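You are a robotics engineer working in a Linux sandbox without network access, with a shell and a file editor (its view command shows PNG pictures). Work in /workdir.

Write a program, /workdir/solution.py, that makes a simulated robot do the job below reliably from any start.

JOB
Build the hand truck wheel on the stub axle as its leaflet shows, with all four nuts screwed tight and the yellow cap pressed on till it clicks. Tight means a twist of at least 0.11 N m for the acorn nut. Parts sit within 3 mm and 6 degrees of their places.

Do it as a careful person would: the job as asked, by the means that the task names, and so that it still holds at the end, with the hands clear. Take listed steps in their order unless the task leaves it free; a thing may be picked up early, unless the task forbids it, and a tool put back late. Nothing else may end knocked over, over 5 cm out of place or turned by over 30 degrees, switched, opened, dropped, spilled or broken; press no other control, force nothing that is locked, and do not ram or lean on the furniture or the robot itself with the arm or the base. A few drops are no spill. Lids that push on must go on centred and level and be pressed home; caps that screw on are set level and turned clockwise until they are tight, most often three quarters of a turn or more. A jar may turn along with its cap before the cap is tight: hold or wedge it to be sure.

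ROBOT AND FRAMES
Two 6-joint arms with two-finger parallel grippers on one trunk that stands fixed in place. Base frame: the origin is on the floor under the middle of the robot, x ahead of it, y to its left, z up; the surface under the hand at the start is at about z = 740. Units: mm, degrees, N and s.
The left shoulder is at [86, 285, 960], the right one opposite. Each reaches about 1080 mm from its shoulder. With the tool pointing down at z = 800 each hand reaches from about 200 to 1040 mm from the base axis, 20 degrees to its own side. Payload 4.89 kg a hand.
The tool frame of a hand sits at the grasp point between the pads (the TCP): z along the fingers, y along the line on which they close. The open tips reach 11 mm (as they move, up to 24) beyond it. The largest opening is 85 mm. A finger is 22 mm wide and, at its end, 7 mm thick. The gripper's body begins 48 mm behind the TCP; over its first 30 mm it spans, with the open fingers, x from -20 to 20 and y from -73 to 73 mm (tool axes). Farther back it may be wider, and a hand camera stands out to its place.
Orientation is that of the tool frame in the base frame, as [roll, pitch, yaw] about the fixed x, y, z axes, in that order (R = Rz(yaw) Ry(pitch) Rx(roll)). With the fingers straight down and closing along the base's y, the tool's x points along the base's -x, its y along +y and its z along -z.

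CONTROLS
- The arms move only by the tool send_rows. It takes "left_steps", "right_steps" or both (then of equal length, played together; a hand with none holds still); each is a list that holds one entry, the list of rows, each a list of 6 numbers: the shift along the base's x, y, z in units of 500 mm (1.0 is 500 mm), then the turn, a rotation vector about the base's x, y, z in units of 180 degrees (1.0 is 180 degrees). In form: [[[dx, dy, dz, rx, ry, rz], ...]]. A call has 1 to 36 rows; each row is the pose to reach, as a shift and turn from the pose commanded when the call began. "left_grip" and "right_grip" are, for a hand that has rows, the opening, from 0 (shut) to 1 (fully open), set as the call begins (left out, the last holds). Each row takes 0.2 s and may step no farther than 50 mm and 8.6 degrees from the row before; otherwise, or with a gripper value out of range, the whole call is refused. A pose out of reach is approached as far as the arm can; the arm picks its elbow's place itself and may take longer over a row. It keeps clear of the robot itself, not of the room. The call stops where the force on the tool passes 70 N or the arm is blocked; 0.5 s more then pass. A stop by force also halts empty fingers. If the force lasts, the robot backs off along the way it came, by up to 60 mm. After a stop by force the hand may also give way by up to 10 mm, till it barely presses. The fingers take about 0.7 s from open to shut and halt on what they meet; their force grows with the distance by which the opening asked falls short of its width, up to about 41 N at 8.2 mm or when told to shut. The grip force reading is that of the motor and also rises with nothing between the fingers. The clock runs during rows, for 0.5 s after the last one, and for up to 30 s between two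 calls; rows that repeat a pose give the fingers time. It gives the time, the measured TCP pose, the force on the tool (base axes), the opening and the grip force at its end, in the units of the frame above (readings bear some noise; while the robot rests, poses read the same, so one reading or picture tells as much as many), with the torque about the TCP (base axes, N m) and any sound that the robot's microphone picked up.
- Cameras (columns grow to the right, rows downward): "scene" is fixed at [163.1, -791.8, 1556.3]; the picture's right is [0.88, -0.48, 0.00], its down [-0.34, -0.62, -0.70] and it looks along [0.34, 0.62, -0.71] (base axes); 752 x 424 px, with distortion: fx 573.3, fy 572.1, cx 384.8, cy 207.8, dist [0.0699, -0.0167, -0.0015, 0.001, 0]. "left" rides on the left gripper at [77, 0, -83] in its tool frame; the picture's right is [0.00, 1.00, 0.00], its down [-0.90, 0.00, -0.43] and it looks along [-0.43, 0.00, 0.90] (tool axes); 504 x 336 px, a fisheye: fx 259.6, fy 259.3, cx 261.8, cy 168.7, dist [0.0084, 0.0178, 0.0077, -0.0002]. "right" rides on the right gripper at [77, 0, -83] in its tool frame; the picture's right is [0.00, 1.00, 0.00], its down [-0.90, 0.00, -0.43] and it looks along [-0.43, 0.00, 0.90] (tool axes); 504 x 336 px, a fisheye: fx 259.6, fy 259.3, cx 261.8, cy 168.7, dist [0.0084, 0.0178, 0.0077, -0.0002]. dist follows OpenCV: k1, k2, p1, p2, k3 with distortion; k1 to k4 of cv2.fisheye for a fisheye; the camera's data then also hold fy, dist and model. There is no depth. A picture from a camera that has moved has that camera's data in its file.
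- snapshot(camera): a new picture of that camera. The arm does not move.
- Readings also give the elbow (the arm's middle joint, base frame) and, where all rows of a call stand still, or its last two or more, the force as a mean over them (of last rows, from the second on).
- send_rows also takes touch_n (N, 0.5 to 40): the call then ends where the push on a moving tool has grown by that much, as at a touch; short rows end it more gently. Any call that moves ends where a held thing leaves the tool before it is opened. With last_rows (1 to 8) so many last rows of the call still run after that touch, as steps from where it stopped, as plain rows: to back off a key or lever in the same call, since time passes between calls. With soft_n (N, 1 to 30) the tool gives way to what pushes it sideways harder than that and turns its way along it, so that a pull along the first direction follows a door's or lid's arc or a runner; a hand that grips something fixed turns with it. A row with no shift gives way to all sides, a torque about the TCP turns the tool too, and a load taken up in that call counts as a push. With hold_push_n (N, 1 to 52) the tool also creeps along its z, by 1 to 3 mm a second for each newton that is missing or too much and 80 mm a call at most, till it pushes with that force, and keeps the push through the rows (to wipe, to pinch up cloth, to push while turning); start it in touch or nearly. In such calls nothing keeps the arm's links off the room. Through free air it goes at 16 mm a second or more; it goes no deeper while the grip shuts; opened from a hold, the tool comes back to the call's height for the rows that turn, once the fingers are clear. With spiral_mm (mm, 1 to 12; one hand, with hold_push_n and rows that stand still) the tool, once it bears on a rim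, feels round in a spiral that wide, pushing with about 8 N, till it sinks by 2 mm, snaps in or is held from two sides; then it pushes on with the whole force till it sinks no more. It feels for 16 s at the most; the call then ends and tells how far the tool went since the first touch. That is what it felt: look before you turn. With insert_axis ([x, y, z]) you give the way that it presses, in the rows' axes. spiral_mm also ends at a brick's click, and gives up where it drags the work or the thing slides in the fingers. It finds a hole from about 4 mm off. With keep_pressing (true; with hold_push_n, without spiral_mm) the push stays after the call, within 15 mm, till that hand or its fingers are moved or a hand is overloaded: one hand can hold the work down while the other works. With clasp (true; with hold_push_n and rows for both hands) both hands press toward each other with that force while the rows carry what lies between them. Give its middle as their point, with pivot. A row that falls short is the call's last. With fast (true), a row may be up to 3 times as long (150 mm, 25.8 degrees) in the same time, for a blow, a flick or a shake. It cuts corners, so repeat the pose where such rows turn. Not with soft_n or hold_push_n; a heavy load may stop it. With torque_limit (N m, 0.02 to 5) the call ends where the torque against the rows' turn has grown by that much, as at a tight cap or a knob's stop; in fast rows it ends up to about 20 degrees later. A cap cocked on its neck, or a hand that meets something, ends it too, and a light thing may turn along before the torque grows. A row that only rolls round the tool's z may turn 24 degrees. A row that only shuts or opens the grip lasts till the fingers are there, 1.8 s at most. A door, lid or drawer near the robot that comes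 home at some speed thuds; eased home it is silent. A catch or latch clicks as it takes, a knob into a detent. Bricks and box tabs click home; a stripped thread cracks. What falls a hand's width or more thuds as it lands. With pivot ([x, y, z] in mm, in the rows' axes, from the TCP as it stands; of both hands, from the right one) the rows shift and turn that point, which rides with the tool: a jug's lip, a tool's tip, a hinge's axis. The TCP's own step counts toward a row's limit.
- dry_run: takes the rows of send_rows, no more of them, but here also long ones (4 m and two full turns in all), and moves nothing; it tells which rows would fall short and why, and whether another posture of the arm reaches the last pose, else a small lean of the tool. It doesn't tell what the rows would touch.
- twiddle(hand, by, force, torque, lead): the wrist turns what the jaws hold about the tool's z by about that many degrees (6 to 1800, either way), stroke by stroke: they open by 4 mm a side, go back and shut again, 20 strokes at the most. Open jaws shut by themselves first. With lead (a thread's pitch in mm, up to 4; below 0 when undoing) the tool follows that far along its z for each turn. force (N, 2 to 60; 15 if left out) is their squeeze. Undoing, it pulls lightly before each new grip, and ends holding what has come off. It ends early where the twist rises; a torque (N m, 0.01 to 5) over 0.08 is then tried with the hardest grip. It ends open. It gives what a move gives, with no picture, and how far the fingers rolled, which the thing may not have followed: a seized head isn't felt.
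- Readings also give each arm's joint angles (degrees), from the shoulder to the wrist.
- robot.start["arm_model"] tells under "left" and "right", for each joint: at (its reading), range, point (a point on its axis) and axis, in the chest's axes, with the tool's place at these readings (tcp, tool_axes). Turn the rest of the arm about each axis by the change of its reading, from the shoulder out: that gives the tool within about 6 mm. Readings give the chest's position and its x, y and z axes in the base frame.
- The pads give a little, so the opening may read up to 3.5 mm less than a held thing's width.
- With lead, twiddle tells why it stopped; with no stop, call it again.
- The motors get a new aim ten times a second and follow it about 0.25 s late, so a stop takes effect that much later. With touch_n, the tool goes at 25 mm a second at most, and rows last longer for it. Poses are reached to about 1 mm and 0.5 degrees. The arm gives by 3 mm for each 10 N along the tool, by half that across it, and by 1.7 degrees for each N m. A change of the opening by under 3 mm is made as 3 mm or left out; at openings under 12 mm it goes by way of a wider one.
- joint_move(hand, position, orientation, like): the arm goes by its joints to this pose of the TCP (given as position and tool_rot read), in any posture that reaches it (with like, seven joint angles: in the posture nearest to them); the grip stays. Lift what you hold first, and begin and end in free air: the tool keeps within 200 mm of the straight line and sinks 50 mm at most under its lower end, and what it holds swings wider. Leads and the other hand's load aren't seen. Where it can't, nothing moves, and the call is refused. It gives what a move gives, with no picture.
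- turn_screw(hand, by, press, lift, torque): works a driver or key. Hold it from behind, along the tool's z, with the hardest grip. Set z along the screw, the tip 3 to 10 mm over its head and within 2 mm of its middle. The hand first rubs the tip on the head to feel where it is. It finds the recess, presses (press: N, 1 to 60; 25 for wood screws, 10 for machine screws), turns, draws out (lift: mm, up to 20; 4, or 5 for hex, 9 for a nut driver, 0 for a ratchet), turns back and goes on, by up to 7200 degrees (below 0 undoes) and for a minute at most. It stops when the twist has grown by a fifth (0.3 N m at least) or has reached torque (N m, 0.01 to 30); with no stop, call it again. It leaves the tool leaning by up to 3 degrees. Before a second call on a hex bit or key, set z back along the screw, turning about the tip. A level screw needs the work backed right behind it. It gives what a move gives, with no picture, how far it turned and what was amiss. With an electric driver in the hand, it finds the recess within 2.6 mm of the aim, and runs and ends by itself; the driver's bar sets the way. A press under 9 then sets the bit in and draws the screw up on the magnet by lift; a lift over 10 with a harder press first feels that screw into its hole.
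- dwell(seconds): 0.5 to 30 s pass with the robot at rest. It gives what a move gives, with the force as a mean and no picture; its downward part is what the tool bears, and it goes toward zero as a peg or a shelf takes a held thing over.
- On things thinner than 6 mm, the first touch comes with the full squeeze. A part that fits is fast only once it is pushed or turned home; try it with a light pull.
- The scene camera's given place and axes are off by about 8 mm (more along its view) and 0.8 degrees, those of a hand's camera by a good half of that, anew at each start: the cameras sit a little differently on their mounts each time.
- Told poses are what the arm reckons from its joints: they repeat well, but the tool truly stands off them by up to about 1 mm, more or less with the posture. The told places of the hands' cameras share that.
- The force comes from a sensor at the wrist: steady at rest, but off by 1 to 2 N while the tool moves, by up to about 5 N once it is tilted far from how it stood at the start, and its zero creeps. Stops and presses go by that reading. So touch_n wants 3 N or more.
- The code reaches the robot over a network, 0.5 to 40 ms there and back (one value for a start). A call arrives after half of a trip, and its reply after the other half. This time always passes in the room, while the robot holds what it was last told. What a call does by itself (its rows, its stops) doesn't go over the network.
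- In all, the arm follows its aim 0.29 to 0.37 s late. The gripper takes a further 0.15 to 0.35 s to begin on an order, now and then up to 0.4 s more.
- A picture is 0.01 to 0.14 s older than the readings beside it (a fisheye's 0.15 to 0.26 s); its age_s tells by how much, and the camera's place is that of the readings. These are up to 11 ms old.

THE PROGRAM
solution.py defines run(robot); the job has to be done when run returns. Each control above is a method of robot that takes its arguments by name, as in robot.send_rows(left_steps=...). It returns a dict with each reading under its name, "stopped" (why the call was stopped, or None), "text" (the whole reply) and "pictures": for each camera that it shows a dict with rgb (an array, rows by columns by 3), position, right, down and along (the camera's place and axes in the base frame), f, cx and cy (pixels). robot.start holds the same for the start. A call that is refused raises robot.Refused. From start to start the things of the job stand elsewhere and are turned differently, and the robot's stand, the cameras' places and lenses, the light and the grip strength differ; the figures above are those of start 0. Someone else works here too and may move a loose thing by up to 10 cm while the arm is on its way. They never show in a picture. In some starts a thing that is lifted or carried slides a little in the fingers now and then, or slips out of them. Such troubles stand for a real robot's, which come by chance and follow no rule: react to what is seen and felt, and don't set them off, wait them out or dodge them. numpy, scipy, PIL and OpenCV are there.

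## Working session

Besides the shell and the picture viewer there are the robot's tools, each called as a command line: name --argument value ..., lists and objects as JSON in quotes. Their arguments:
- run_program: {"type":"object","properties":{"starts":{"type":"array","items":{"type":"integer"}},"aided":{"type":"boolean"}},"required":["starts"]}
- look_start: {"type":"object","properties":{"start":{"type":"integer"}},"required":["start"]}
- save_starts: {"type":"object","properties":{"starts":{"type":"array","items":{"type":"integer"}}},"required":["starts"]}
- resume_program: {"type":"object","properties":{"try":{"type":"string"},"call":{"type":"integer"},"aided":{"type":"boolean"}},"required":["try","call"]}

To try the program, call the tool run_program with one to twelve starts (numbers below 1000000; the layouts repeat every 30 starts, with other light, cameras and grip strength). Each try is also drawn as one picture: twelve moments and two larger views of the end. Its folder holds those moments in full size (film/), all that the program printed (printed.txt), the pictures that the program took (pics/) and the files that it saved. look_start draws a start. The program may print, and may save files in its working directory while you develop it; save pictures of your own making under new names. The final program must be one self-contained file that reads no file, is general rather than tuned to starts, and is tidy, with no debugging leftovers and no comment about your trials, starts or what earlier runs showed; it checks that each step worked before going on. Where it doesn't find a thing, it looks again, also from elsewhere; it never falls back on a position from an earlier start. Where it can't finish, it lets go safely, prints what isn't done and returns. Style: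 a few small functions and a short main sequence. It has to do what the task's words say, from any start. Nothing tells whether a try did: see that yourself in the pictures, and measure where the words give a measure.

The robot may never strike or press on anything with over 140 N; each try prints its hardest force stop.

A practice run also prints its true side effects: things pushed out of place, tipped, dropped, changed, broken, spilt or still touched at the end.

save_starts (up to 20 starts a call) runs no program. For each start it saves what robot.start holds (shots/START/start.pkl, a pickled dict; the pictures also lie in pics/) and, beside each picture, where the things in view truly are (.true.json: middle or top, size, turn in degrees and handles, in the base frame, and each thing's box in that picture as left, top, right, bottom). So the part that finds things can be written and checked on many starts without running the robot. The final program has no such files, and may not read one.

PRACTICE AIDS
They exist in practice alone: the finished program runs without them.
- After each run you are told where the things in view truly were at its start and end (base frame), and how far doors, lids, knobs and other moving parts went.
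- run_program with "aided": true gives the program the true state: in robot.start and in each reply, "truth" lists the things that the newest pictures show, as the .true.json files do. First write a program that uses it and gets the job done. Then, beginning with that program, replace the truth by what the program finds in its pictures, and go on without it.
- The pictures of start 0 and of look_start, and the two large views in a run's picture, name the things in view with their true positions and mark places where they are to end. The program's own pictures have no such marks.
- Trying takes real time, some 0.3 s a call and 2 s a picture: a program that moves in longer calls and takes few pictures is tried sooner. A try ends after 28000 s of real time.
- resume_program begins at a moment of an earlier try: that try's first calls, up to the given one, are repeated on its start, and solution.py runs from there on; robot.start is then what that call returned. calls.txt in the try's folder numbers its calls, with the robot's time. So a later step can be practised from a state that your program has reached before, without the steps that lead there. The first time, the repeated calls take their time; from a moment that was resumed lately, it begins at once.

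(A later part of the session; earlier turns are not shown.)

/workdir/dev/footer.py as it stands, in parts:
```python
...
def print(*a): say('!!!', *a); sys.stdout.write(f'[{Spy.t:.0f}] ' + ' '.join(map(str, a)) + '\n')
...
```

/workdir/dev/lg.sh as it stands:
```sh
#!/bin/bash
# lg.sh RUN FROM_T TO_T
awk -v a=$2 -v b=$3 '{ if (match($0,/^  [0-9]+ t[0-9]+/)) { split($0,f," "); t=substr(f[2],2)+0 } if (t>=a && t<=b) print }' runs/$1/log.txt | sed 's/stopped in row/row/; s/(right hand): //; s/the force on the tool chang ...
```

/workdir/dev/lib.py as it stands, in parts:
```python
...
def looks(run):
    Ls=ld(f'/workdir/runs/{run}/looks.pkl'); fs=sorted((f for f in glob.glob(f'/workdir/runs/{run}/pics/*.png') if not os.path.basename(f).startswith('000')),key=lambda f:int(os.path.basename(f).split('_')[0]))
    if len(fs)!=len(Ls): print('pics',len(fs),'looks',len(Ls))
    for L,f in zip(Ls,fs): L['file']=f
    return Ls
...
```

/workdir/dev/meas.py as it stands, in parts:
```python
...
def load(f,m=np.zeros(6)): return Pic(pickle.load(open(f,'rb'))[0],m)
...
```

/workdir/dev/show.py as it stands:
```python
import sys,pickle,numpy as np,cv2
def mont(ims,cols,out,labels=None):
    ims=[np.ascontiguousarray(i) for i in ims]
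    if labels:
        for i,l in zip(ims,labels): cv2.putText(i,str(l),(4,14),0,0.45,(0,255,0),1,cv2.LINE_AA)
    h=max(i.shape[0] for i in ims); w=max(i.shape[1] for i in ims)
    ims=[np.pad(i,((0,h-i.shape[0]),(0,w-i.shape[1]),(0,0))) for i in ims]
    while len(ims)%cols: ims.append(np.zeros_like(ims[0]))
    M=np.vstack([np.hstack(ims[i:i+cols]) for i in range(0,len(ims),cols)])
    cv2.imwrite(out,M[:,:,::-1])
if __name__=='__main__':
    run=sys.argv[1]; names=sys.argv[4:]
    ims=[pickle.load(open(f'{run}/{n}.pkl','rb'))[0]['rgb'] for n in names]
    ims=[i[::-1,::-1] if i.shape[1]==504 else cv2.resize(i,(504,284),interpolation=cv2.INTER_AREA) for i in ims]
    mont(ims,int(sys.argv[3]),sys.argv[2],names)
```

```bash
cd /workdir; bash dev/lg.sh 044_start70 401 440 230 | grep -v "look_at.spin" | tail -28;  bash dev/lg.sh 044_start70 0 130 230 | grep "FIT calibrate\|FIT height"; ls runs/044_start70/pics | tail -8; bash dev/lg.sh 044_start77 367 440 330 | grep -v "look_at.spin" | cut -c1-330 | head -40
```

```text
  274 t401 r travel 9 {'fast': True, 'grip': 85} p[ 499.6 -472.4  869. ] F[0.3 0.  0.3] Tz0.03 gap85.2 q[-25, 5, 129, 134, 90, 110]   
 MEASURE #277 merit 74.6 clarity 1.71 rim c[ 499.12 -474.87  746.67] tilt 0.0 yaw 11.8 dir -180 | err [ 1.12 -1.87  0.67] true tilt 0 yaw 102.0
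 MEASURE #277 merit 58.5 clarity 1.75 upturned rim c[ 499.09 -474.85  752.29] tilt 0.0 yaw 21.1 dir -180
 FIT recognise #277 moved [-0.01 -0.14  0.  ] turned [0.   0.   0.02] len 3264 sharp 1.70 rim c[ 499.12 -475.    746.  ] tilt 0.0 yaw 11.8 dir -180 | err [ 1.12 -2.    0.  ] true tilt 0 yaw 102.0
TAKE rim [ 499.12 -475.    746.  ] aside=False
  279 t409 r travel 7 {'fast': True, 'grip': 68} p[ 499.3 -474.5  790.3] F[ 0.2  0.3 -0.1] Tz0.04 gap67.2 q[-25, 16, 132, 149, 90, -37]   
  280 t411 r close_on.lower 7 {'touch_n': 6} p[ 499.6 -474.8  765.7] F[0.1 0.4 0.3] Tz0.03 gap67.2 q[-25, 20, 133, 154, 90, -37]   
  281 t414 r close_on.grip 1 {'grip': 0} p[ 499.6 -474.7  765.6] F[-0.1 -0.1  2.3] Tz-0.02 gap48.5 q[-25, 20, 133, 154, 90, -37]   
  283 t419 r travel 22  p[ 667.1 -101.1  878.3] F[-0.1 -0.2 -1.3] Tz0.0 gap48.5 q[16, 33, 87, 120, 90, -103]   
 FIT aim #284 moved [ 0.68 -0.75  0.55] turned [-0.37 -0.34 -0.53] len 0 sharp 0 rim c[ 667.68 -101.69  859.38] tilt 0.1 yaw 118.6 dir -8 | err [ 0.68 -0.69  0.38] true tilt 0 yaw -151.0
  285 t420 r aim 1  p[ 666.5 -100.1  878.1] F[-0.1 -0.5 -1. ] Tz0.0 gap48.5 q[16, 33, 87, 120, 90, -103]   
  286 t424 r sink.lower 15 {'touch_n': 7} p[665.9 -99.5 835. ] F[-0.8  0.1  1.3] Tz0.03 gap48.5 q[16, 36, 89, 125, 90, -103] row 15 TOUCH  
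  287 t425 r mount.grip 1 {'grip': 58} p[ 666.2 -100.5  835.1] F[-0.1  0.4  0. ] Tz0.02 gap58.0 q[16, 36, 89, 125, 90, -103]   
  289 t426 r travel 1  p[ 666.2 -100.7  871.3] F[ 0.1  0.1 -0.3] Tz-0.01 gap58.0 q[16, 34, 87, 121, 90, -103]   
  290 t428 r travel 6 {'fast': True, 'grip': 85} p[ 666.4 -100.   908.3] F[ 0.   0.2 -0.5] Tz-0.01 gap85.2 q[16, 31, 85, 116, 90, -103]   
 FIT match #291 moved [-0.29  0.17  0.  ] turned [ 0.  0. -0.] len 247 sharp 1.96 (([ 666.29, -100.49,  773.  ]), (29.2), ([665.0, -100.0, 799.0], 29.0))
 WHEEL #291 True [ 666.29 -100.49  740.  ] yaw 29.2 ([665.0, -100.0, 799.0], 29.0)
 FIT height_over_seat #291 moved [ 0.31 -0.51  2.94] turned [-1.3  -1.71  0.92] len 1863 sharp 1.95 rim c[ 666.43 -100.87  815.93] tilt 2.1 yaw 30.1 dir -37 | err [ 1.43 -0.87 -0.07] true tilt 2 yaw -151.0
==== mount (Step(kind='nut', seat=69.5, entry=85, ledge=0.0, drive=7.5, stud=0),) call 291 t428 nut[695. 327.]0.96 cap[ 951. -359.]0.95 nut[727. 207.]0.93 nut[539. 275.]0.92 nut[729. 265.]0.86 nut[711. 419.]0.20 collar[ 727. -105.
==== <lambda> () call 291 t428 nut[695. 327.]0.96 cap[ 951. -359.]0.95 nut[727. 207.]0.93 nut[539. 275.]0.92 nut[729. 265.]0.86 nut[711. 419.]0.20 collar[ 727. -105.]0.54 washer[ 833. -343.]0.87 collar[ 849. -317.]0.33 collar[ 642
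  293 t432 r travel 15 {'fast': True} p[ 449.9 -520.4 1100.2] F[ 0.3  0.1 -0.1] Tz0.03 gap85.2 q[-34, -15, 109, 94, 90, -34]   
==== <lambda> () call 293 t432 nut[695. 327.]0.96 cap[ 951. -359.]0.95 nut[727. 207.]0.93 nut[539. 275.]0.92 nut[729. 265.]0.86 nut[711. 419.]0.20 collar[ 727. -105.]0.54 washer[ 833. -343.]0.87 collar[ 849. -317.]0.33 collar[ 642
  295 t433 l travel 5 {'fast': True} p[ 449.6  520.  1099.9] F[-0.9  0.4  0.6] Tz-0.02 gap85.2 q[-34, -15, 110, 94, 90, -34]   
!!! Not done: nut, nut, nut, nut, washer, cap
 FIT calibrate #43 moved [1.58 3.89 0.  ] turned [ 0.    0.   -0.15] len 4440 sharp 1.93 (([ 666.58, -100.65,  740.  ]), (-0.1), ([ 4.22,  1.02, -8.12,  0.06, -0.17, -0.26]))
 FIT calibrate #60 moved [-0.01  1.05  0.  ] turned [0.   0.   0.42] len 4456 sharp 1.88 (([666.57, -99.6 , 740.  ]), (0.4), ([-1.82,  2.88,  2.9 , -0.24, -0.02,  0.2 ]))
 FIT height_over_seat #81 moved [ 0.24 -0.05 -0.06] turned [-0.14 -0.31  0.  ] len 222 sharp 1.35 collar c[ 666.78 -100.68  761.94] tilt 0.3 yaw 0.0 dir -24 | err [ 1.78 -0.68 -0.06] true tilt 0 yaw -168.0
310_right.json
310_right.png
312_right.json
312_right.png
320_right.json
320_right.png
327_right.json
327_right.png
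  259 t367 r go.travel 1 {'grip': 85} p[ 702.  -127.5  878.7] F[-0.3 -0.2 -0.2] Tz0.0 gap85.1 q[14, 36, 82, 118, 90, -69]   
DROP rim [-12.08 -27.77 112.97] [([-14.0, -32.0, 97.0], 12)]
!!! DROP rim r30 -> [([-14.0, -32.0, 97.0], 12)]
  262 t370 r recover.grip 1 {'grip': 58} p[ 702.  -127.6  878.7] F[-0.2 -0.2 -0.4] Tz0.0 gap58.5 q[14, 36, 82, 118, 90, -69]   
  264 t371 r travel 1  p[ 702.6 -127.6  907.9] F[ 0.1  0.3 -0.3] Tz-0.03 gap58.5 q[14, 34, 81, 114, 90, -69]   
  265 t373 r travel 5 {'fast': True, 'grip': 85} p[ 713.4 -100.2  908.2] F[ 0.   0.6 -0.3] Tz0.0 gap85.1 q[16, 37, 76, 113, 90, -66]   
 WHEEL #266 False [ 713.6  -100.29  740.  ] yaw -8.8 ([715.0, -100.0, 799.0], -8.0)
 FIT height_over_seat #266 moved [1.44 0.17 2.56] turned [ 1.37 -2.04 -3.68] len 1802 sharp 0.70 rim c[ 714.82 -100.26  815.56] tilt 2.5 yaw -12.6 dir 32 | err [ 14.82  31.74 -21.44] true tilt 12 yaw 83.0
  268 t377 r travel 9 {'fast': True, 'grip': 85} p[ 702.2 -127.8  930.1] F[-0.5  0.7 -0.2] Tz0.0 gap85.1 q[14, 32, 79, 112, 90, 14]   
  273 t384 r travel 15 {'fast': True} p[ 450.4 -519.8 1100. ] F[-0.5  0.7 -0.3] Tz0.0 gap85.1 q[-34, -15, 109, 94, 90, -34]   
  275 t388 l travel 12 {'fast': True, 'grip': 85} p[ 642.4  238.4 1039.8] F[-0.6 -0.4  0.3] Tz0.0 gap85.1 q[4, 22, 77, 87, 88, 8]   
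  278 t390 l travel 8 {'fast': True, 'grip': 85} p[ 804.9  236.5 1040. ] F[-0.8 -0.4  0.2] Tz0.01 gap85.1 q[4, 32, 66, 108, 91, 7]   
  281 t394 l travel 14 {'fast': True} p[ 449.8  519.4 1099.8] F[-0.1 -0.7  0.2] Tz-0.02 gap85.1 q[-34, -15, 109, 94, 90, -34]   
  283 t396 r travel 9 {'fast': True, 'grip': 85} p[ 641.9 -417.4 1039.7] F[ 0.   0.8 -1.2] Tz0.03 gap85.1 q[-12, 18, 81, 88, 94, -17]   
  286 t398 r travel 8 {'fast': True, 'grip': 85} p[ 805.1 -465.6 1040.2] F[-0.2  0.6  0. ] Tz-0.01 gap85.1 q[-14, 29, 71, 110, 91, 4]   
  289 t402 r travel 13 {'fast': True, 'grip': 85} p[ 642.3  -83.4 1040.5] F[ 0.1  0.8 -0.8] Tz0.02 gap85.1 q[18, 31, 63, 82, 88, 10]   
  292 t404 r travel 8 {'fast': True, 'grip': 85} p[ 804.7  -99.3 1040.1] F[-0.7  0.6  0.1] Tz-0.03 gap85.1 q[14, 40, 54, 104, 92, 14]   
  295 t410 r travel 9 {'fast': True, 'grip': 85} p[784.2 -51.6 947.9] F[-0.3  0.7 -0.5] Tz0.0 gap85.1 q[17, 48, 51, 98, 90, -73]   
  300 t417 r travel 7 {'fast': True, 'grip': 85} p[665.4 -30.  947.4] F[-0.1  0.6 -1. ] Tz0.0 gap85.1 q[22, 34, 75, 109, 90, 22]   
  305 t424 r travel 7 {'fast': True, 'grip': 85} p[ 644.9 -148.9  948.6] F[0.2 1.  0.1] Tz-0.01 gap85.1 q[13, 24, 90, 114, 90, -77]   
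  310 t430 r travel 7 {'fast': True, 'grip': 85} p[ 763.4 -169.7  948. ] F[-0.4  0.8 -0.1] Tz-0.01 gap85.1 q[9, 37, 69, 106, 90, -126]   
  315 t437 r travel 7 {'fast': True, 'grip': 85} p[714.2 -99.7 929.5] F[-0.3  0.2 -0.3] Tz0.0 gap85.1 q[16, 36, 74, 110, 90, 15]   
!!! no rim found
```

```bash
cd /workdir; cat > /tmp/v1.py <<'EOF'
import sys; sys.path.insert(0,'/workdir/dev')
from lib import *
run=sys.argv[1]; Ls=[L for L in looks(run) if L['n'] in map(int,sys.argv[2:])]
ims=[]
for L in Ls:
    im=np.array(Image.open(L['file']).convert('RGB'))
    ims.append(im[::-1,::-1] if im.shape[1]==504 else cv2.resize(im,(504,284)))
mont(ims,3,'/workdir/out/m1.png',[L['n'] for L in Ls])
EOF
python3 /tmp/v1.py 044_start70 210 229 238 240 247 254 284 291; grep -h "FIT height_over_seat" runs/0[234]*_start*/log.txt | awk '{for(i=1;i<=NF;i++) if($i=="sharp"){s=$(i+1);k=$(i+2)}; if(k=="hub"||k=="tire"||k=="rim"){ n=split($0,a,"err \\["); split(a[2],b,"]"); split(b[1],e," "); d=sqrt(e[1]^2+e[2]^2+e[3]^2); if(n>1) printf "%s %s %.1f\n",k,(d<5?"on":"off"),s}}' | sort | uniq -c | awk '{printf "%s %s %s:%s  ",$2,$3,$4,$1} END{print ""}' | fold -w 200
```

```text
hub off 0.7:2  hub off 0.8:2  hub on 1.5:1  hub on 1.6:7  hub on 1.7:10  hub on 1.8:19  hub on 1.9:11  rim off 0.7:7  rim off 0.8:14  rim off 0.9:21  rim off 1.0:5  rim on 1.6:1  rim on 1.7:3  rim on 
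1.8:5  rim on 1.9:15  rim on 2.0:7  rim on 2.1:6  rim on 2.2:5  rim on 2.3:1  tire off 0.5:5  tire off 0.6:13  tire off 0.7:5  tire off 0.8:1  tire on 1.6:1  tire on 1.7:6  tire on 1.8:11  tire on 1.9
:19  tire on 2.0:5  tire on 2.1:3  tire on 2.2:3  
```

View /workdir/out/m1.png

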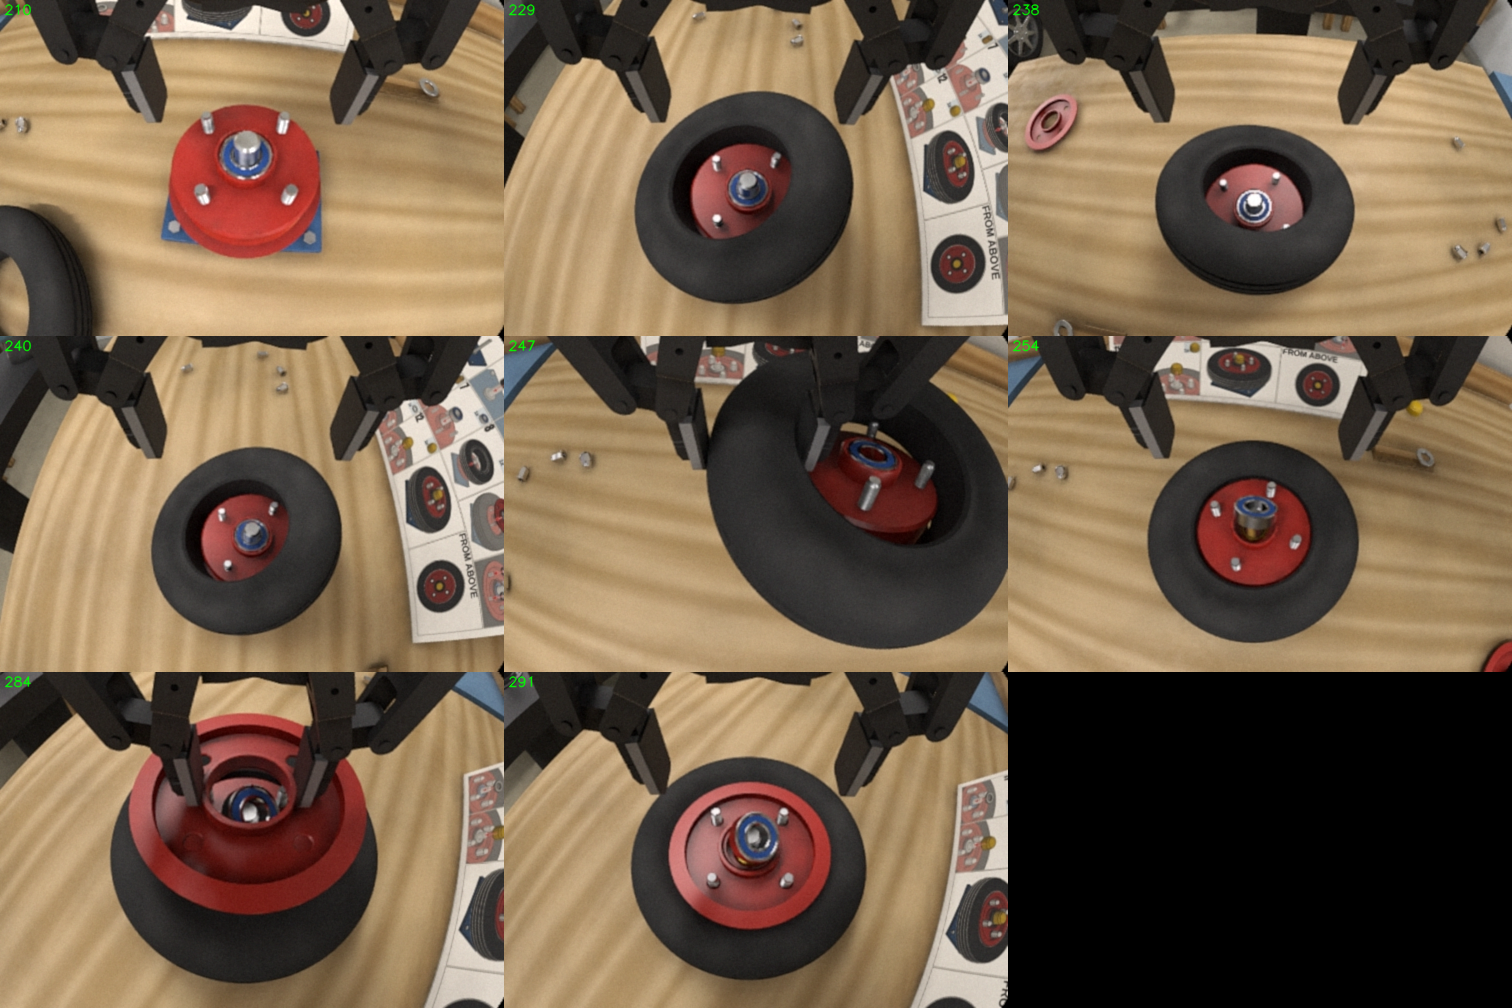

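```bash
cd /workdir; grep -h " MEASURE" runs/04[0-4]_start*/log.txt runs/03*_start*/log.txt| awk '{k=$7; c=$6; if(k=="hub"||k=="tire"||k=="rim"){ n=split($0,a,"err \\["); split(a[2],b,"]"); split(b[1],e," "); d=sqrt(e[1]^2+e[2]^2+e[3]^2); if(n>1) printf "%s %s %.1f\n",k,(d<4?"good":"bad"),c}}' | sort | uniq -c | awk '{printf "%s %s %s:%s  ",$2,$3,$4,$1} END{print ""}' | fold -w 200; cat dev/mkbig.py
```

```text
hub bad 0.6:1  hub bad 0.7:5  hub bad 0.8:1  hub bad 0.9:11  hub bad 1.0:11  hub bad 1.2:1  hub good 1.1:2  hub good 1.2:1  hub good 1.3:2  hub good 1.4:21  hub good 1.5:28  hub good 1.6:50  hub good 
1.7:24  hub good 1.8:14  rim bad 0.8:4  rim bad 0.9:6  rim bad 1.0:5  rim bad 1.1:3  rim bad 1.2:3  rim bad 1.3:1  rim bad 1.5:2  rim good 1.5:6  rim good 1.6:33  rim good 1.7:52  rim good 1.8:21  rim
 good 1.9:8  rim good 2.0:3  tire bad 1.0:1  tire bad 1.1:1  tire good 1.3:1  tire good 1.4:8  tire good 1.5:2  tire good 1.6:17  tire good 1.7:52  tire good 1.8:45  tire good 1.9:22  tire good 2.0:13
  tire good 2.1:10  tire good 2.2:4  tire good 2.3:6  
# out/bigset.pkl: look pairs with a loose large part near or on the wheel
import sys; sys.path.insert(0,'/workdir/dev')
from lib import *
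out=[]; seen={}
for run in sorted(os.listdir('runs')):
    if run[:3] not in sys.argv[1:] or not os.path.exists(f'runs/{run}/states.pkl'): continue
    Ls=looks(run); S=ld(f'runs/{run}/states.pkl')
    for a,b in zip(Ls,Ls[1:]):
        if 'look_at' not in a['who'] or b['who']!=a['who'] or b['n']-a['n']!=2 or not a.get('truth'): continue
        ks=[k for k in S if k<=a['n']]
        if not ks: continue
        s=S[max(ks)]; at,tool=a['pose']
        truth={(t['name'],*np.round(t['centre'])):t for L in (a,b) for t in L['truth']}
        for t in truth.values():
            k=KIND.get(t['name'].split()[-1]); c=np.array(t['centre'],float); r=apart(c,s['axle'])
            if k not in ('hub','tire','rim') or k!=STEPS[min(s['done'],13)].kind or r<4 and t['tilt']<3: continue
            if r>190 and t['tilt']<3: continue
            off=np.linalg.norm(np.cross(c-at,tool[:,2]))
            if off>70: continue
            key=(run,k,*np.round(c/5),a['who'][-2]); seen[key]=seen.get(key,0)+1
            if seen[key]<=3: out.append(dict(run=run,n=a['n'],two=[a,b],state=s,kind=k,true=t,who=a['who'][-2],yaw=None))
pickle.dump(out,open('out/bigset.pkl','wb'))
from collections import Counter
print(len(out),Counter((c['kind'],c['who']) for c in out))
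```

```bash
cd /workdir; cat dev/footer.py; cat dev/build.py; python3 -c "
import pickle
for r in ('044_start70','044_start77','044_start73','044_start81'): print(r,sorted(pickle.load(open(f'/workdir/runs/{r}/states.pkl','rb')))[:30])"
```

```text
# ================================================================ dev only
import pickle, time, sys, traceback, base64
np.set_printoptions(suppress=True, precision=2, linewidth=250)
RESUME = None
KIND = {'plate': 'rim', **{k: k for k in PARTS}}
def say(*a):
    with open('log.txt', 'a') as f: f.write(' '.join(map(str, a)) + '\n')
def print(*a): say('!!!', *a); sys.stdout.write(f'[{Spy.t:.0f}] ' + ' '.join(map(str, a)) + '\n')
class Spy:
    t, n, truth, looks, states = 0, 0, None, [], {}
    def __init__(s, robot): s.robot, s.start, s.Refused = robot, robot.start, robot.Refused
    def send_rows(s, **k):
        r = s.robot.send_rows(**k); Spy.n += 1; Spy.t = r['t']; side = 'right' if 'right_steps' in k else 'left'
        g = lambda n: np.array(r[f'{side}_{n}'])
        who = [f.name for f in traceback.extract_stack()[-5:-1] if f.name not in ('play', 'move', 'wrapped')]
        o = {a.replace(side + '_', ''): (round(b * 85) if 'grip' in a else b) for a, b in k.items() if 'steps' not in a and b is not False}
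        extra = [l for l in r['text'].split('\n') if 'reach' in l or 'spiral' in l or 'felt' in l or ('hold_push_n' in k and ':' not in l)]
        say(f"  {Spy.n} t{r['t']:.0f} {side[0]} {'.'.join(who[-2:])} {len(k[side + '_steps'][0])} {o or ''} p{g('position')} F{g('contact_force')} Tz{g('wrist_torque')[2]} gap{g('finger_gap')} q{np.delete(g('joint angles'), 2).round().astype(int).tolist()}",
            (r['stopped'] or '')[:75], r.get('heard') or '', extra or '')
        if 'spiral_mm' in k: say('   SPIRAL', r['text'].split('\n')[-3:])
        return r
    def dry_run(s, **k):
        r = s.robot.dry_run(**k); Spy.n += 1
        if 'every row is in reach' not in r['text']: say(f'  {Spy.n} DRY', r['text'][:260].replace('\n', ' '))
        return r
    def snapshot(s, **k):
        r = s.robot.snapshot(**k); Spy.n += 1; Spy.truth = r.get('truth'); return r
def true_of(kind, at):
    ts = [t for t in Spy.truth or [] if KIND.get(t['name'].split()[-1]) == kind]
    return min(ts, key=lambda t: np.linalg.norm(t['centre'] - at)) if ts else None
def versus(kind, foot, R):
    c = foot + R[:, 2] * PARTS[kind].height / 2; t = true_of(kind, c)
    return f"{kind} c{c} tilt {tilt(R):.1f} yaw {heading(R[:, 0]):.1f} dir {heading(-R[:, 2]):.0f}" + (f" | err {c - t['centre']} true tilt {t['tilt']} yaw {t['yaw']}" if t else '')
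_look = Arm.look
def look(arm):
    v = _look(arm); who = [f.name for f in traceback.extract_stack()[-4:-1]]
    v.n = Spy.n; Spy.looks.append(dict(n=Spy.n, who=who, side=arm.side, pose=arm.measured(), gap=arm.read('finger_gap'), mount=arm.mount.copy(), truth=Spy.truth,
                                       picture={k: x for k, x in v.picture.items() if k != 'rgb'}))
    pickle.dump(Spy.looks, open('looks.pkl', 'wb')); return v
Arm.look = look
_fit = fit
def fit(views, bodies, foot, R, *a):
    r = _fit(views, bodies, foot, R, *a); who = sys._getframe(1).f_code.co_name
    if who == 'check_seat': return r
    if who == 'match' and len(a[-1]) == 3 and a[-1][0] == 6: pass
    elif who != 'measure':
        kind = next((k for k, p in PARTS.items() if p.bodies is bodies), None)
        say(f' FIT {who} #{views[-1].n} moved {r[0] - foot} turned {turn_between(R, r[1])} len {r[2]:.0f} sharp {r[3]:.2f}', versus(kind, *r[:2]) if kind else (r[0], round(heading(r[1][:, 0]), 1), views[0].mount if bodies is STAND else (t := true_of('hub', r[0])) and (t['centre'], t['yaw'] % 90)))
    return r
fit.__name__ = 'fit'
_cs = check_seat
def check_seat(view, hold, at, tool):
    f0, R0 = at + tool @ hold.foot, tool @ hold.R; _cs(view, hold, at, tool); f, R = at + tool @ hold.foot, tool @ hold.R
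    say(f' FIT aim #{view.n} moved {f - f0} turned {turn_between(R0, R)} len 0 sharp 0', versus(hold.kind, f, R))
_tighten = tighten
def tighten(*a):
    r = _tighten(*a); say(f' TWIST {r:.3f} idle {a[1]:.3f}'); return r
_fw = Table.find_wheel
def find_wheel(tb, view, *a):
    r = _fw(tb, view, *a); t = true_of('hub', tb.wheel); say(f' WHEEL #{view.n} {r} {tb.wheel} yaw {tb.wheel_yaw:.1f}', t and (t['centre'], (t['yaw'] + 45) % 90 - 45)); return r
Table.find_wheel = find_wheel
_measure = measure
def measure(views, kind, *a):
    rs = list(_measure(views, kind, *a)); r = max(rs, key=lambda r: r[0], default=None)
    if r: say(f' MEASURE #{views[-1].n} merit {r[0]:.1f} clarity {r[1]:.2f}', versus(*r[2:]))
    return rs
_examine = Cell.examine
def examine(cell, thing, kind):
    say(f'EXAMINE {thing.kind} {thing.at} {thing.strength:.2f} for {kind}'); return _examine(cell, thing, kind)
Cell.examine = examine
_take = Cell.take
def take(cell, thing, aside=False):
    say(f'TAKE {thing.kind} {thing.at} aside={aside}'); return _take(cell, thing, aside)
Cell.take = take
_screw = screw_down
def screw_down(*a):
    _screw(*a); say('SCREWED', a[1].turned)
_persist = Cell.persist
def persist(cell, action, *a, **k):
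    tb = cell.table
    if tb:
        say(f'==== {action.__name__} {a[1:]} call {Spy.n} t{Spy.t:.0f}', ' '.join(f'{t.kind}{t.at[:2].round()}{t.strength:.2f}' for t in tb.things))
        Spy.states[Spy.n] = dict(axle=tb.axle, wheel=tb.wheel, wheel_yaw=tb.wheel_yaw, leaflet=[*map(tuple, tb.leaflet)], rests=[*map(tuple, tb.rests)], done=len(tb.mounted),
            things=[(t.kind, t.at, t.strength) for t in tb.things], arms=[(x.mount.copy(), x.at, x.tool) for x in cell.arms], busy=cell.busy.side, n=Spy.n)
        pickle.dump(Spy.states, open('states.pkl', 'wb'))
    if RESUME and action.__name__ == 'survey':
        s = pickle.loads(base64.b64decode(RESUME)); tb = cell.table = Table(s['axle']); Spy.n = s['n']
        tb.wheel, tb.wheel_yaw, tb.leaflet, tb.rests, tb.mounted = s['wheel'], s['wheel_yaw'], [Post(*p) for p in s['leaflet']], [Post(*p) for p in s['rests']], STEPS[:s['done']]
        tb.things = [Thing(*t) for t in s['things']]; cell.busy = getattr(cell, s['busy'])
        for x, (m, at, tool) in zip(cell.arms, s['arms']): x.mount[:], x.at, x.tool = m, at, tool
        return True
    if action.__name__ == 'mount' and a[1] in tb.mounted: return True
    if action.__name__ == 'make_room' and RESUME and len(tb.mounted) > 6: return True
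    if action.__name__ == 'mount' and STEPS.index(a[1]) >= STOP: return False
    return _persist(cell, action, *a, **k)
Cell.persist = persist
STOP = 99
_run = run
def run(robot):
    try: _run(Spy(robot))
    except Exception: say(traceback.format_exc()); print('CRASH', traceback.format_exc().split('\n')[-2][:200])
# build.py [final] [resume RUN CALL] [stop N] [extra FILE]
import sys,glob,pickle,base64
a=sys.argv[1:]
s=''.join(open(f).read() for f in sorted(glob.glob('/workdir/src/[a-y]_*.py')))
if 'final' not in a:
    f=open('/workdir/dev/footer.py').read()
    if 'resume' in a:
        i=a.index('resume'); st=pickle.load(open(a[i+1]+'/states.pkl','rb'))[int(a[i+2])]
        f=f.replace('RESUME = None','RESUME = '+repr(base64.b64encode(pickle.dumps(st))))
    if 'stop' in a: f=f.replace('STOP = 99','STOP = '+a[a.index('stop')+1])
    if 'extra' in a: f+=open(a[a.index('extra')+1]).read()
    s+=f
open('/workdir/solution.py','w').write(s); compile(s,'s','exec'); print(len(s.split('\n')),'lines')
044_start70 [60, 81, 101, 121, 164, 184, 210, 254, 291, 293]
044_start77 [59, 80, 105, 124, 145, 165, 184, 204, 247, 325, 327]
044_start73 [59, 80, 99, 118, 123, 143, 162, 181, 205, 1679, 1681]
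044_start81 [63, 84, 109, 129, 143, 1253, 1255]
```

```bash
cd /workdir; wc -l src/*.py; cat src/b_shapes.py
```

```text
   60 src/a_base.py
  172 src/b_shapes.py
  260 src/c_view.py
  216 src/d_table.py
  236 src/e_arm.py
  375 src/f_cell.py
  225 src/g_job.py
 1544 total

# ---------------------------------------------------------------- the parts' shapes

class Lathe:
    """A body turned from a profile of (radius, height) corners, as a mesh of edges."""

    def __init__(self, profile, sides=36, at=(0, 0, 0), stretch=1.):
        self.profile, self.at = np.array(profile, float), np.array(at, float)
        r, z = self.profile.T[:, :, None]
        angle = np.radians(90 + (np.arange(sides) + .5) * 360 / sides)
        grid = np.stack([r * np.cos(angle), r * np.sin(angle) * stretch, z + 0 * angle], -1) + at
        around, along = np.roll(grid, -1, 1) - grid, np.diff(grid, axis=0)
        faces = unit(np.cross(around[:-1] + around[1:], along))
        ring_faces = np.concatenate([faces[:1], faces, faces[-1:]])
        edges = [(grid, around, ring_faces[:-1], ring_faces[1:]),
                 (grid[:-1], along, np.roll(faces, 1, 1), faces)]
        start, run, left, right = (np.concatenate([a.reshape(-1, 3) for a in both])
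                                   for both in zip(*edges))
        pieces = np.ceil(np.linalg.norm(run, axis=1) / (2 + r.max() / 10)).astype(int)
        edge = np.repeat(np.arange(len(run)), pieces)
        share = np.concatenate([(np.arange(n) + .5) / n for n in pieces if n])
        self.points = start[edge] + share[:, None] * run[edge]
        self.runs, self.faces = run[edge] / pieces[edge, None], np.stack([left[edge], right[edge]])
        self.sharp = (left * right).sum(1)[edge] < .75
        self.section = cv2.fillPoly(np.zeros((440, 440), np.uint8), [np.int32(self.profile * 4)], 1)
        self.section = cv2.erode(self.section, np.ones((3, 3))) * (sides > 4)

    def contour(self, eye):
        """Points and runs of the creases and outlines that face the eye."""
        front = ((eye - self.points) * self.faces).sum(2) > 0
        shown = (front[0] != front[1]) | (front[0] & self.sharp)
        return self.points[shown], self.runs[shown]

    def holds(self, points):
        x, y, z = np.moveaxis(points - self.at, -1, 0) * 4
        return self.section[np.clip(z, -1, 439).astype(int), np.minimum(np.hypot(x, y), 439).astype(int)] > 0


def tube(inner, outer, low, high):
    return Lathe([(inner, low), (outer, low), (outer, high), (inner, high), (inner, low)])


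def arc(r, z, wide, high, degrees):
    return [(r + wide * np.cos(a), z + high * np.sin(a)) for a in np.radians(degrees)]


def contour(bodies, eye):
    """What the eye sees of several bodies' contours, in their own frame."""
    points, runs = map(np.concatenate, zip(*(body.contour(eye) for body in bodies)))
    rays = points + unit(eye - points) * np.geomspace(1.5, 60, 10)[:, None, None]
    seen = ~np.any([body.holds(rays).any(0) for body in bodies], 0)
    return points[seen], runs[seen]


@dataclass(frozen=True)
class Part:
    colour: int
    radius: float
    height: float
    width: float        # of the place where it is gripped
    tips: float         # height of the finger tips over its foot in that grip
    shows: float        # the least share of its outer edge that has its colour once it is on
    bodies: list
    hole: float = 0.    # radius within which its colour does not show from above
    fill: float = .8    # the share of its picture that has its colour
    wall: float = 0.    # distance of the grip from its axis
    sunk: float = -1.   # up to what height it is hidden once it is on
    clarity: float = 1.     # how clearly it has to show to be believed at once
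    reverse: str = ''   # for a part that lies upside down, what it is once it is turned over
    studs: bool = False
    two_sided: bool = False

    @property
    def large(self):
        return self.radius > 50

    def points(self, foot, R):
        return np.vstack([body.points[::3] for body in self.bodies]) @ R.T + foot


RED, BLUE, YELLOW, DARK, GREY = range(5)
STUDS = [turn(Z, angle) @ X * 38 for angle in (45, 135, 225, 315)]
BOLTS = [np.array([x, y, 0.]) for x in (-38, 38) for y in (-58, 58)]
AXLE_HEIGHT = 98
WHEEL_ROOM = 180        # how far from the axle a loose part has to be for the hand to get at it later
STAND = [Lathe([(0, 0), (70.7, 0), (70.7, 7.5), (0, 7.5)], 4, stretch=1.4),
         Lathe([(15, 7.5), (15, 13), (7.7, 13)]),
         Lathe([(0, 14), (7.7, 14), (7.7, 95), (6, AXLE_HEIGHT), (0, AXLE_HEIGHT)])]
PARTS = {
    'collar': Part(DARK, 13, 16, 26, 4, .45, [tube(8.4, 12.85, 1.1, 15.2)], two_sided=True),
    'washer': Part(GREY, 16, 3, 32, -2.5, .73, [tube(8.4, 16.1, 2.5, 2.8)], hole=8, clarity=1.4, two_sided=True),
    'bearing': Part(BLUE, 17.5, 11, 35, 3.5, .33, [
        Lathe([(8.6, 0), (17.3, 0), (17.3, 10), (15.3, 10), (15.3, 9.8), (10.6, 9.8), (10.6, 10),
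               (8.6, 10), (8.6, 0)])], hole=8, fill=.4, clarity=1.5, two_sided=True),
    'hub': Part(RED, 62.5, 53, 41, 36.5, .35, [
        Lathe([(18, 0), (62.5, 0), (62.5, 2), (52.5, 2), (52.5, 33), (50, 35), (20, 35), (20, 46),
               (18, 46), (18, 0)], 48),
        *(Lathe([(0, 35), (4, 35), (4, 52), (0, 52)], 12, at) for at in STUDS)], studs=True),
    'sleeve': Part(YELLOW, 11.5, 24, 23, 8, .12, [tube(8.5, 11.4, 1.1, 22.9)], sunk=20, two_sided=True),
    'tire': Part(DARK, 100, 52, 47, 32, .45, [
        Lathe([(64, .7), *arc(83.6, 19.6, 16.4, 18.9, range(-90, 1, 30)),
               *arc(83.6, 32.4, 16.4, 18.9, range(0, 91, 30)), (64, 51.3), (53.4, 43.6), (53.4, 8.4), (64, .7)], 48)],
        hole=50, wall=76, two_sided=True),
    'rim': Part(RED, 62.5, 12, 48.5, 4, .56, [
        Lathe([(21.5, 0), (50, 0), (62.3, 8), (62.3, 10), (50.2, 10), (50, 2), (24, 2), (24, 11),
               (21.5, 11), (21.5, 0)], 48),
        *(Lathe([(6, 2), (4.7, 2), (4.7, 0)], 12, at) for at in STUDS)], hole=21, studs=True),
    'nut': Part(GREY, 7.5, 23, 13, 3, 0, [
        Lathe([(4.3, 8), (4.3, 0), (8, 0), (8, 1.8), (6, 1.8)], 18),
        Lathe([(0, 1.8), (7.5, 1.8), (7.5, 17.2), (0, 17.2)], 6),
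        Lathe(arc(0, 17.3, 5.8, 5.7, range(0, 91, 30)), 12)], fill=.4),
    'cap': Part(YELLOW, 15, 22, 30, 3, .5, [
        Lathe([(0, 13), (8, 13), (8, 1), (15.1, 1), (15.1, 12.7),
               *arc(0, 13, 14.7, 8, range(15, 91, 15))])], fill=.95),
    'upturned hub': Part(RED, 62.5, 53, 41, 41, 0, [
        Lathe([(12.5, 18), (52.5, 18), (52.5, 45), (62.3, 52.5), (50, 52.5), (50, 20), (20.7, 20), (20.7, 52.5),
               (17.6, 52.5), (17.6, 41), (12.5, 41), (12.5, 18)], 48),
        *(Lathe([(6, 20), (6, 26), (0, 26)], 12, at) for at in STUDS)], reverse='hub', studs=True),
    'upturned rim': Part(RED, 62.5, 12, 43.8, -1, 0, [
        Lathe([(21.5, 1), (62.3, 2), (62.3, 4), (50, 12), (21.5, 12), (21.5, 1)], 48),
        *(Lathe([(6, 12), (4.7, 12), (4.7, 10)], 12, at) for at in STUDS)], hole=21, wall=40.4, reverse='rim',
        studs=True),
}


@dataclass(frozen=True)
class Step:
    """One step of the leaflet; the heights are over the table."""
    kind: str
    seat: float                     # where the part's foot ends
    entry: float = AXLE_HEIGHT      # where it meets what it has to slip over
    ledge: float = 0.               # what the finger tips cannot get below
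    drive: float = 0.               # how far it is screwed or pressed to get to its seat
    stud: int = None


STEPS = [Step('collar', 14, ledge=29), Step('washer', 30), Step('bearing', 33), Step('hub', 33, 44),
         Step('sleeve', 44, ledge=79), Step('bearing', 68, ledge=79), Step('tire', 29, 66, 68),
         Step('rim', 67, 85), *(Step('nut', 69.5, 85, drive=7.5, stud=stud) for stud in (0, 2, 1, 3)),
         Step('washer', 79, ledge=79), Step('cap', 83, drive=2)]
HUB, RIM = STEPS[3], STEPS[7]
OUTLINES = {'hub': [(62.5, 0, 10, 0), (52.5, 0, 35, 0), (20, 0, 46, 0)],     # radius, base, top, hole
            'tire': [(95, 0, 52, 57), (100, 6, 46, 53)],
            'rim': [(50, 0, 2, 0), (62.5, 0, 10, 50), (24, 0, 11, 0)]}
PITCH = 1.25
SCREWED_NUTS = [Lathe([(8, 0), (8, 1.8), (7, 1.8), (7, 17.2), *arc(0, 17.3, 5.8, 5.7, range(0, 91, 30))],
                      12, at + 36.5 * Z) for at in STUDS]
TIGHT, AMPLE = .125, .17        # the least twist that counts for a nut and the one aimed at, N m


def forms(kind):
    """This kind, upright and upside down."""
    return [other for other, part in PARTS.items() if kind in (other, part.reverse)]


def twins(kind):
    """The kinds that look like this one from afar, itself included."""
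    return [other for other, part in PARTS.items()
            if (part.colour, part.large) == (PARTS[kind].colour, PARTS[kind].large)]


CAMERA = np.array([77., 0, -83])     # a hand camera's place in the tool frame
HOOK = 20                            # the gap at which one finger serves as a hook


def finger_slices(gap):
    """Corners of cross-sections through one finger, from its tip to the palm, in the tool frame."""
    tip, inner = tip_reach(gap), gap / 2
    slices = [(tip, 11, inner, inner + 7), (tip - 19, 11, inner, inner + 11),
              (tip - 38, 14, inner, inner + 17), (-48, 20, 0, .75 * inner + 41), (-78, 20, 0, 63 + inner / 4)]
    return np.array([[(x, y, z) for x in (-half, half) for y in sides] for z, half, *sides in slices])
```

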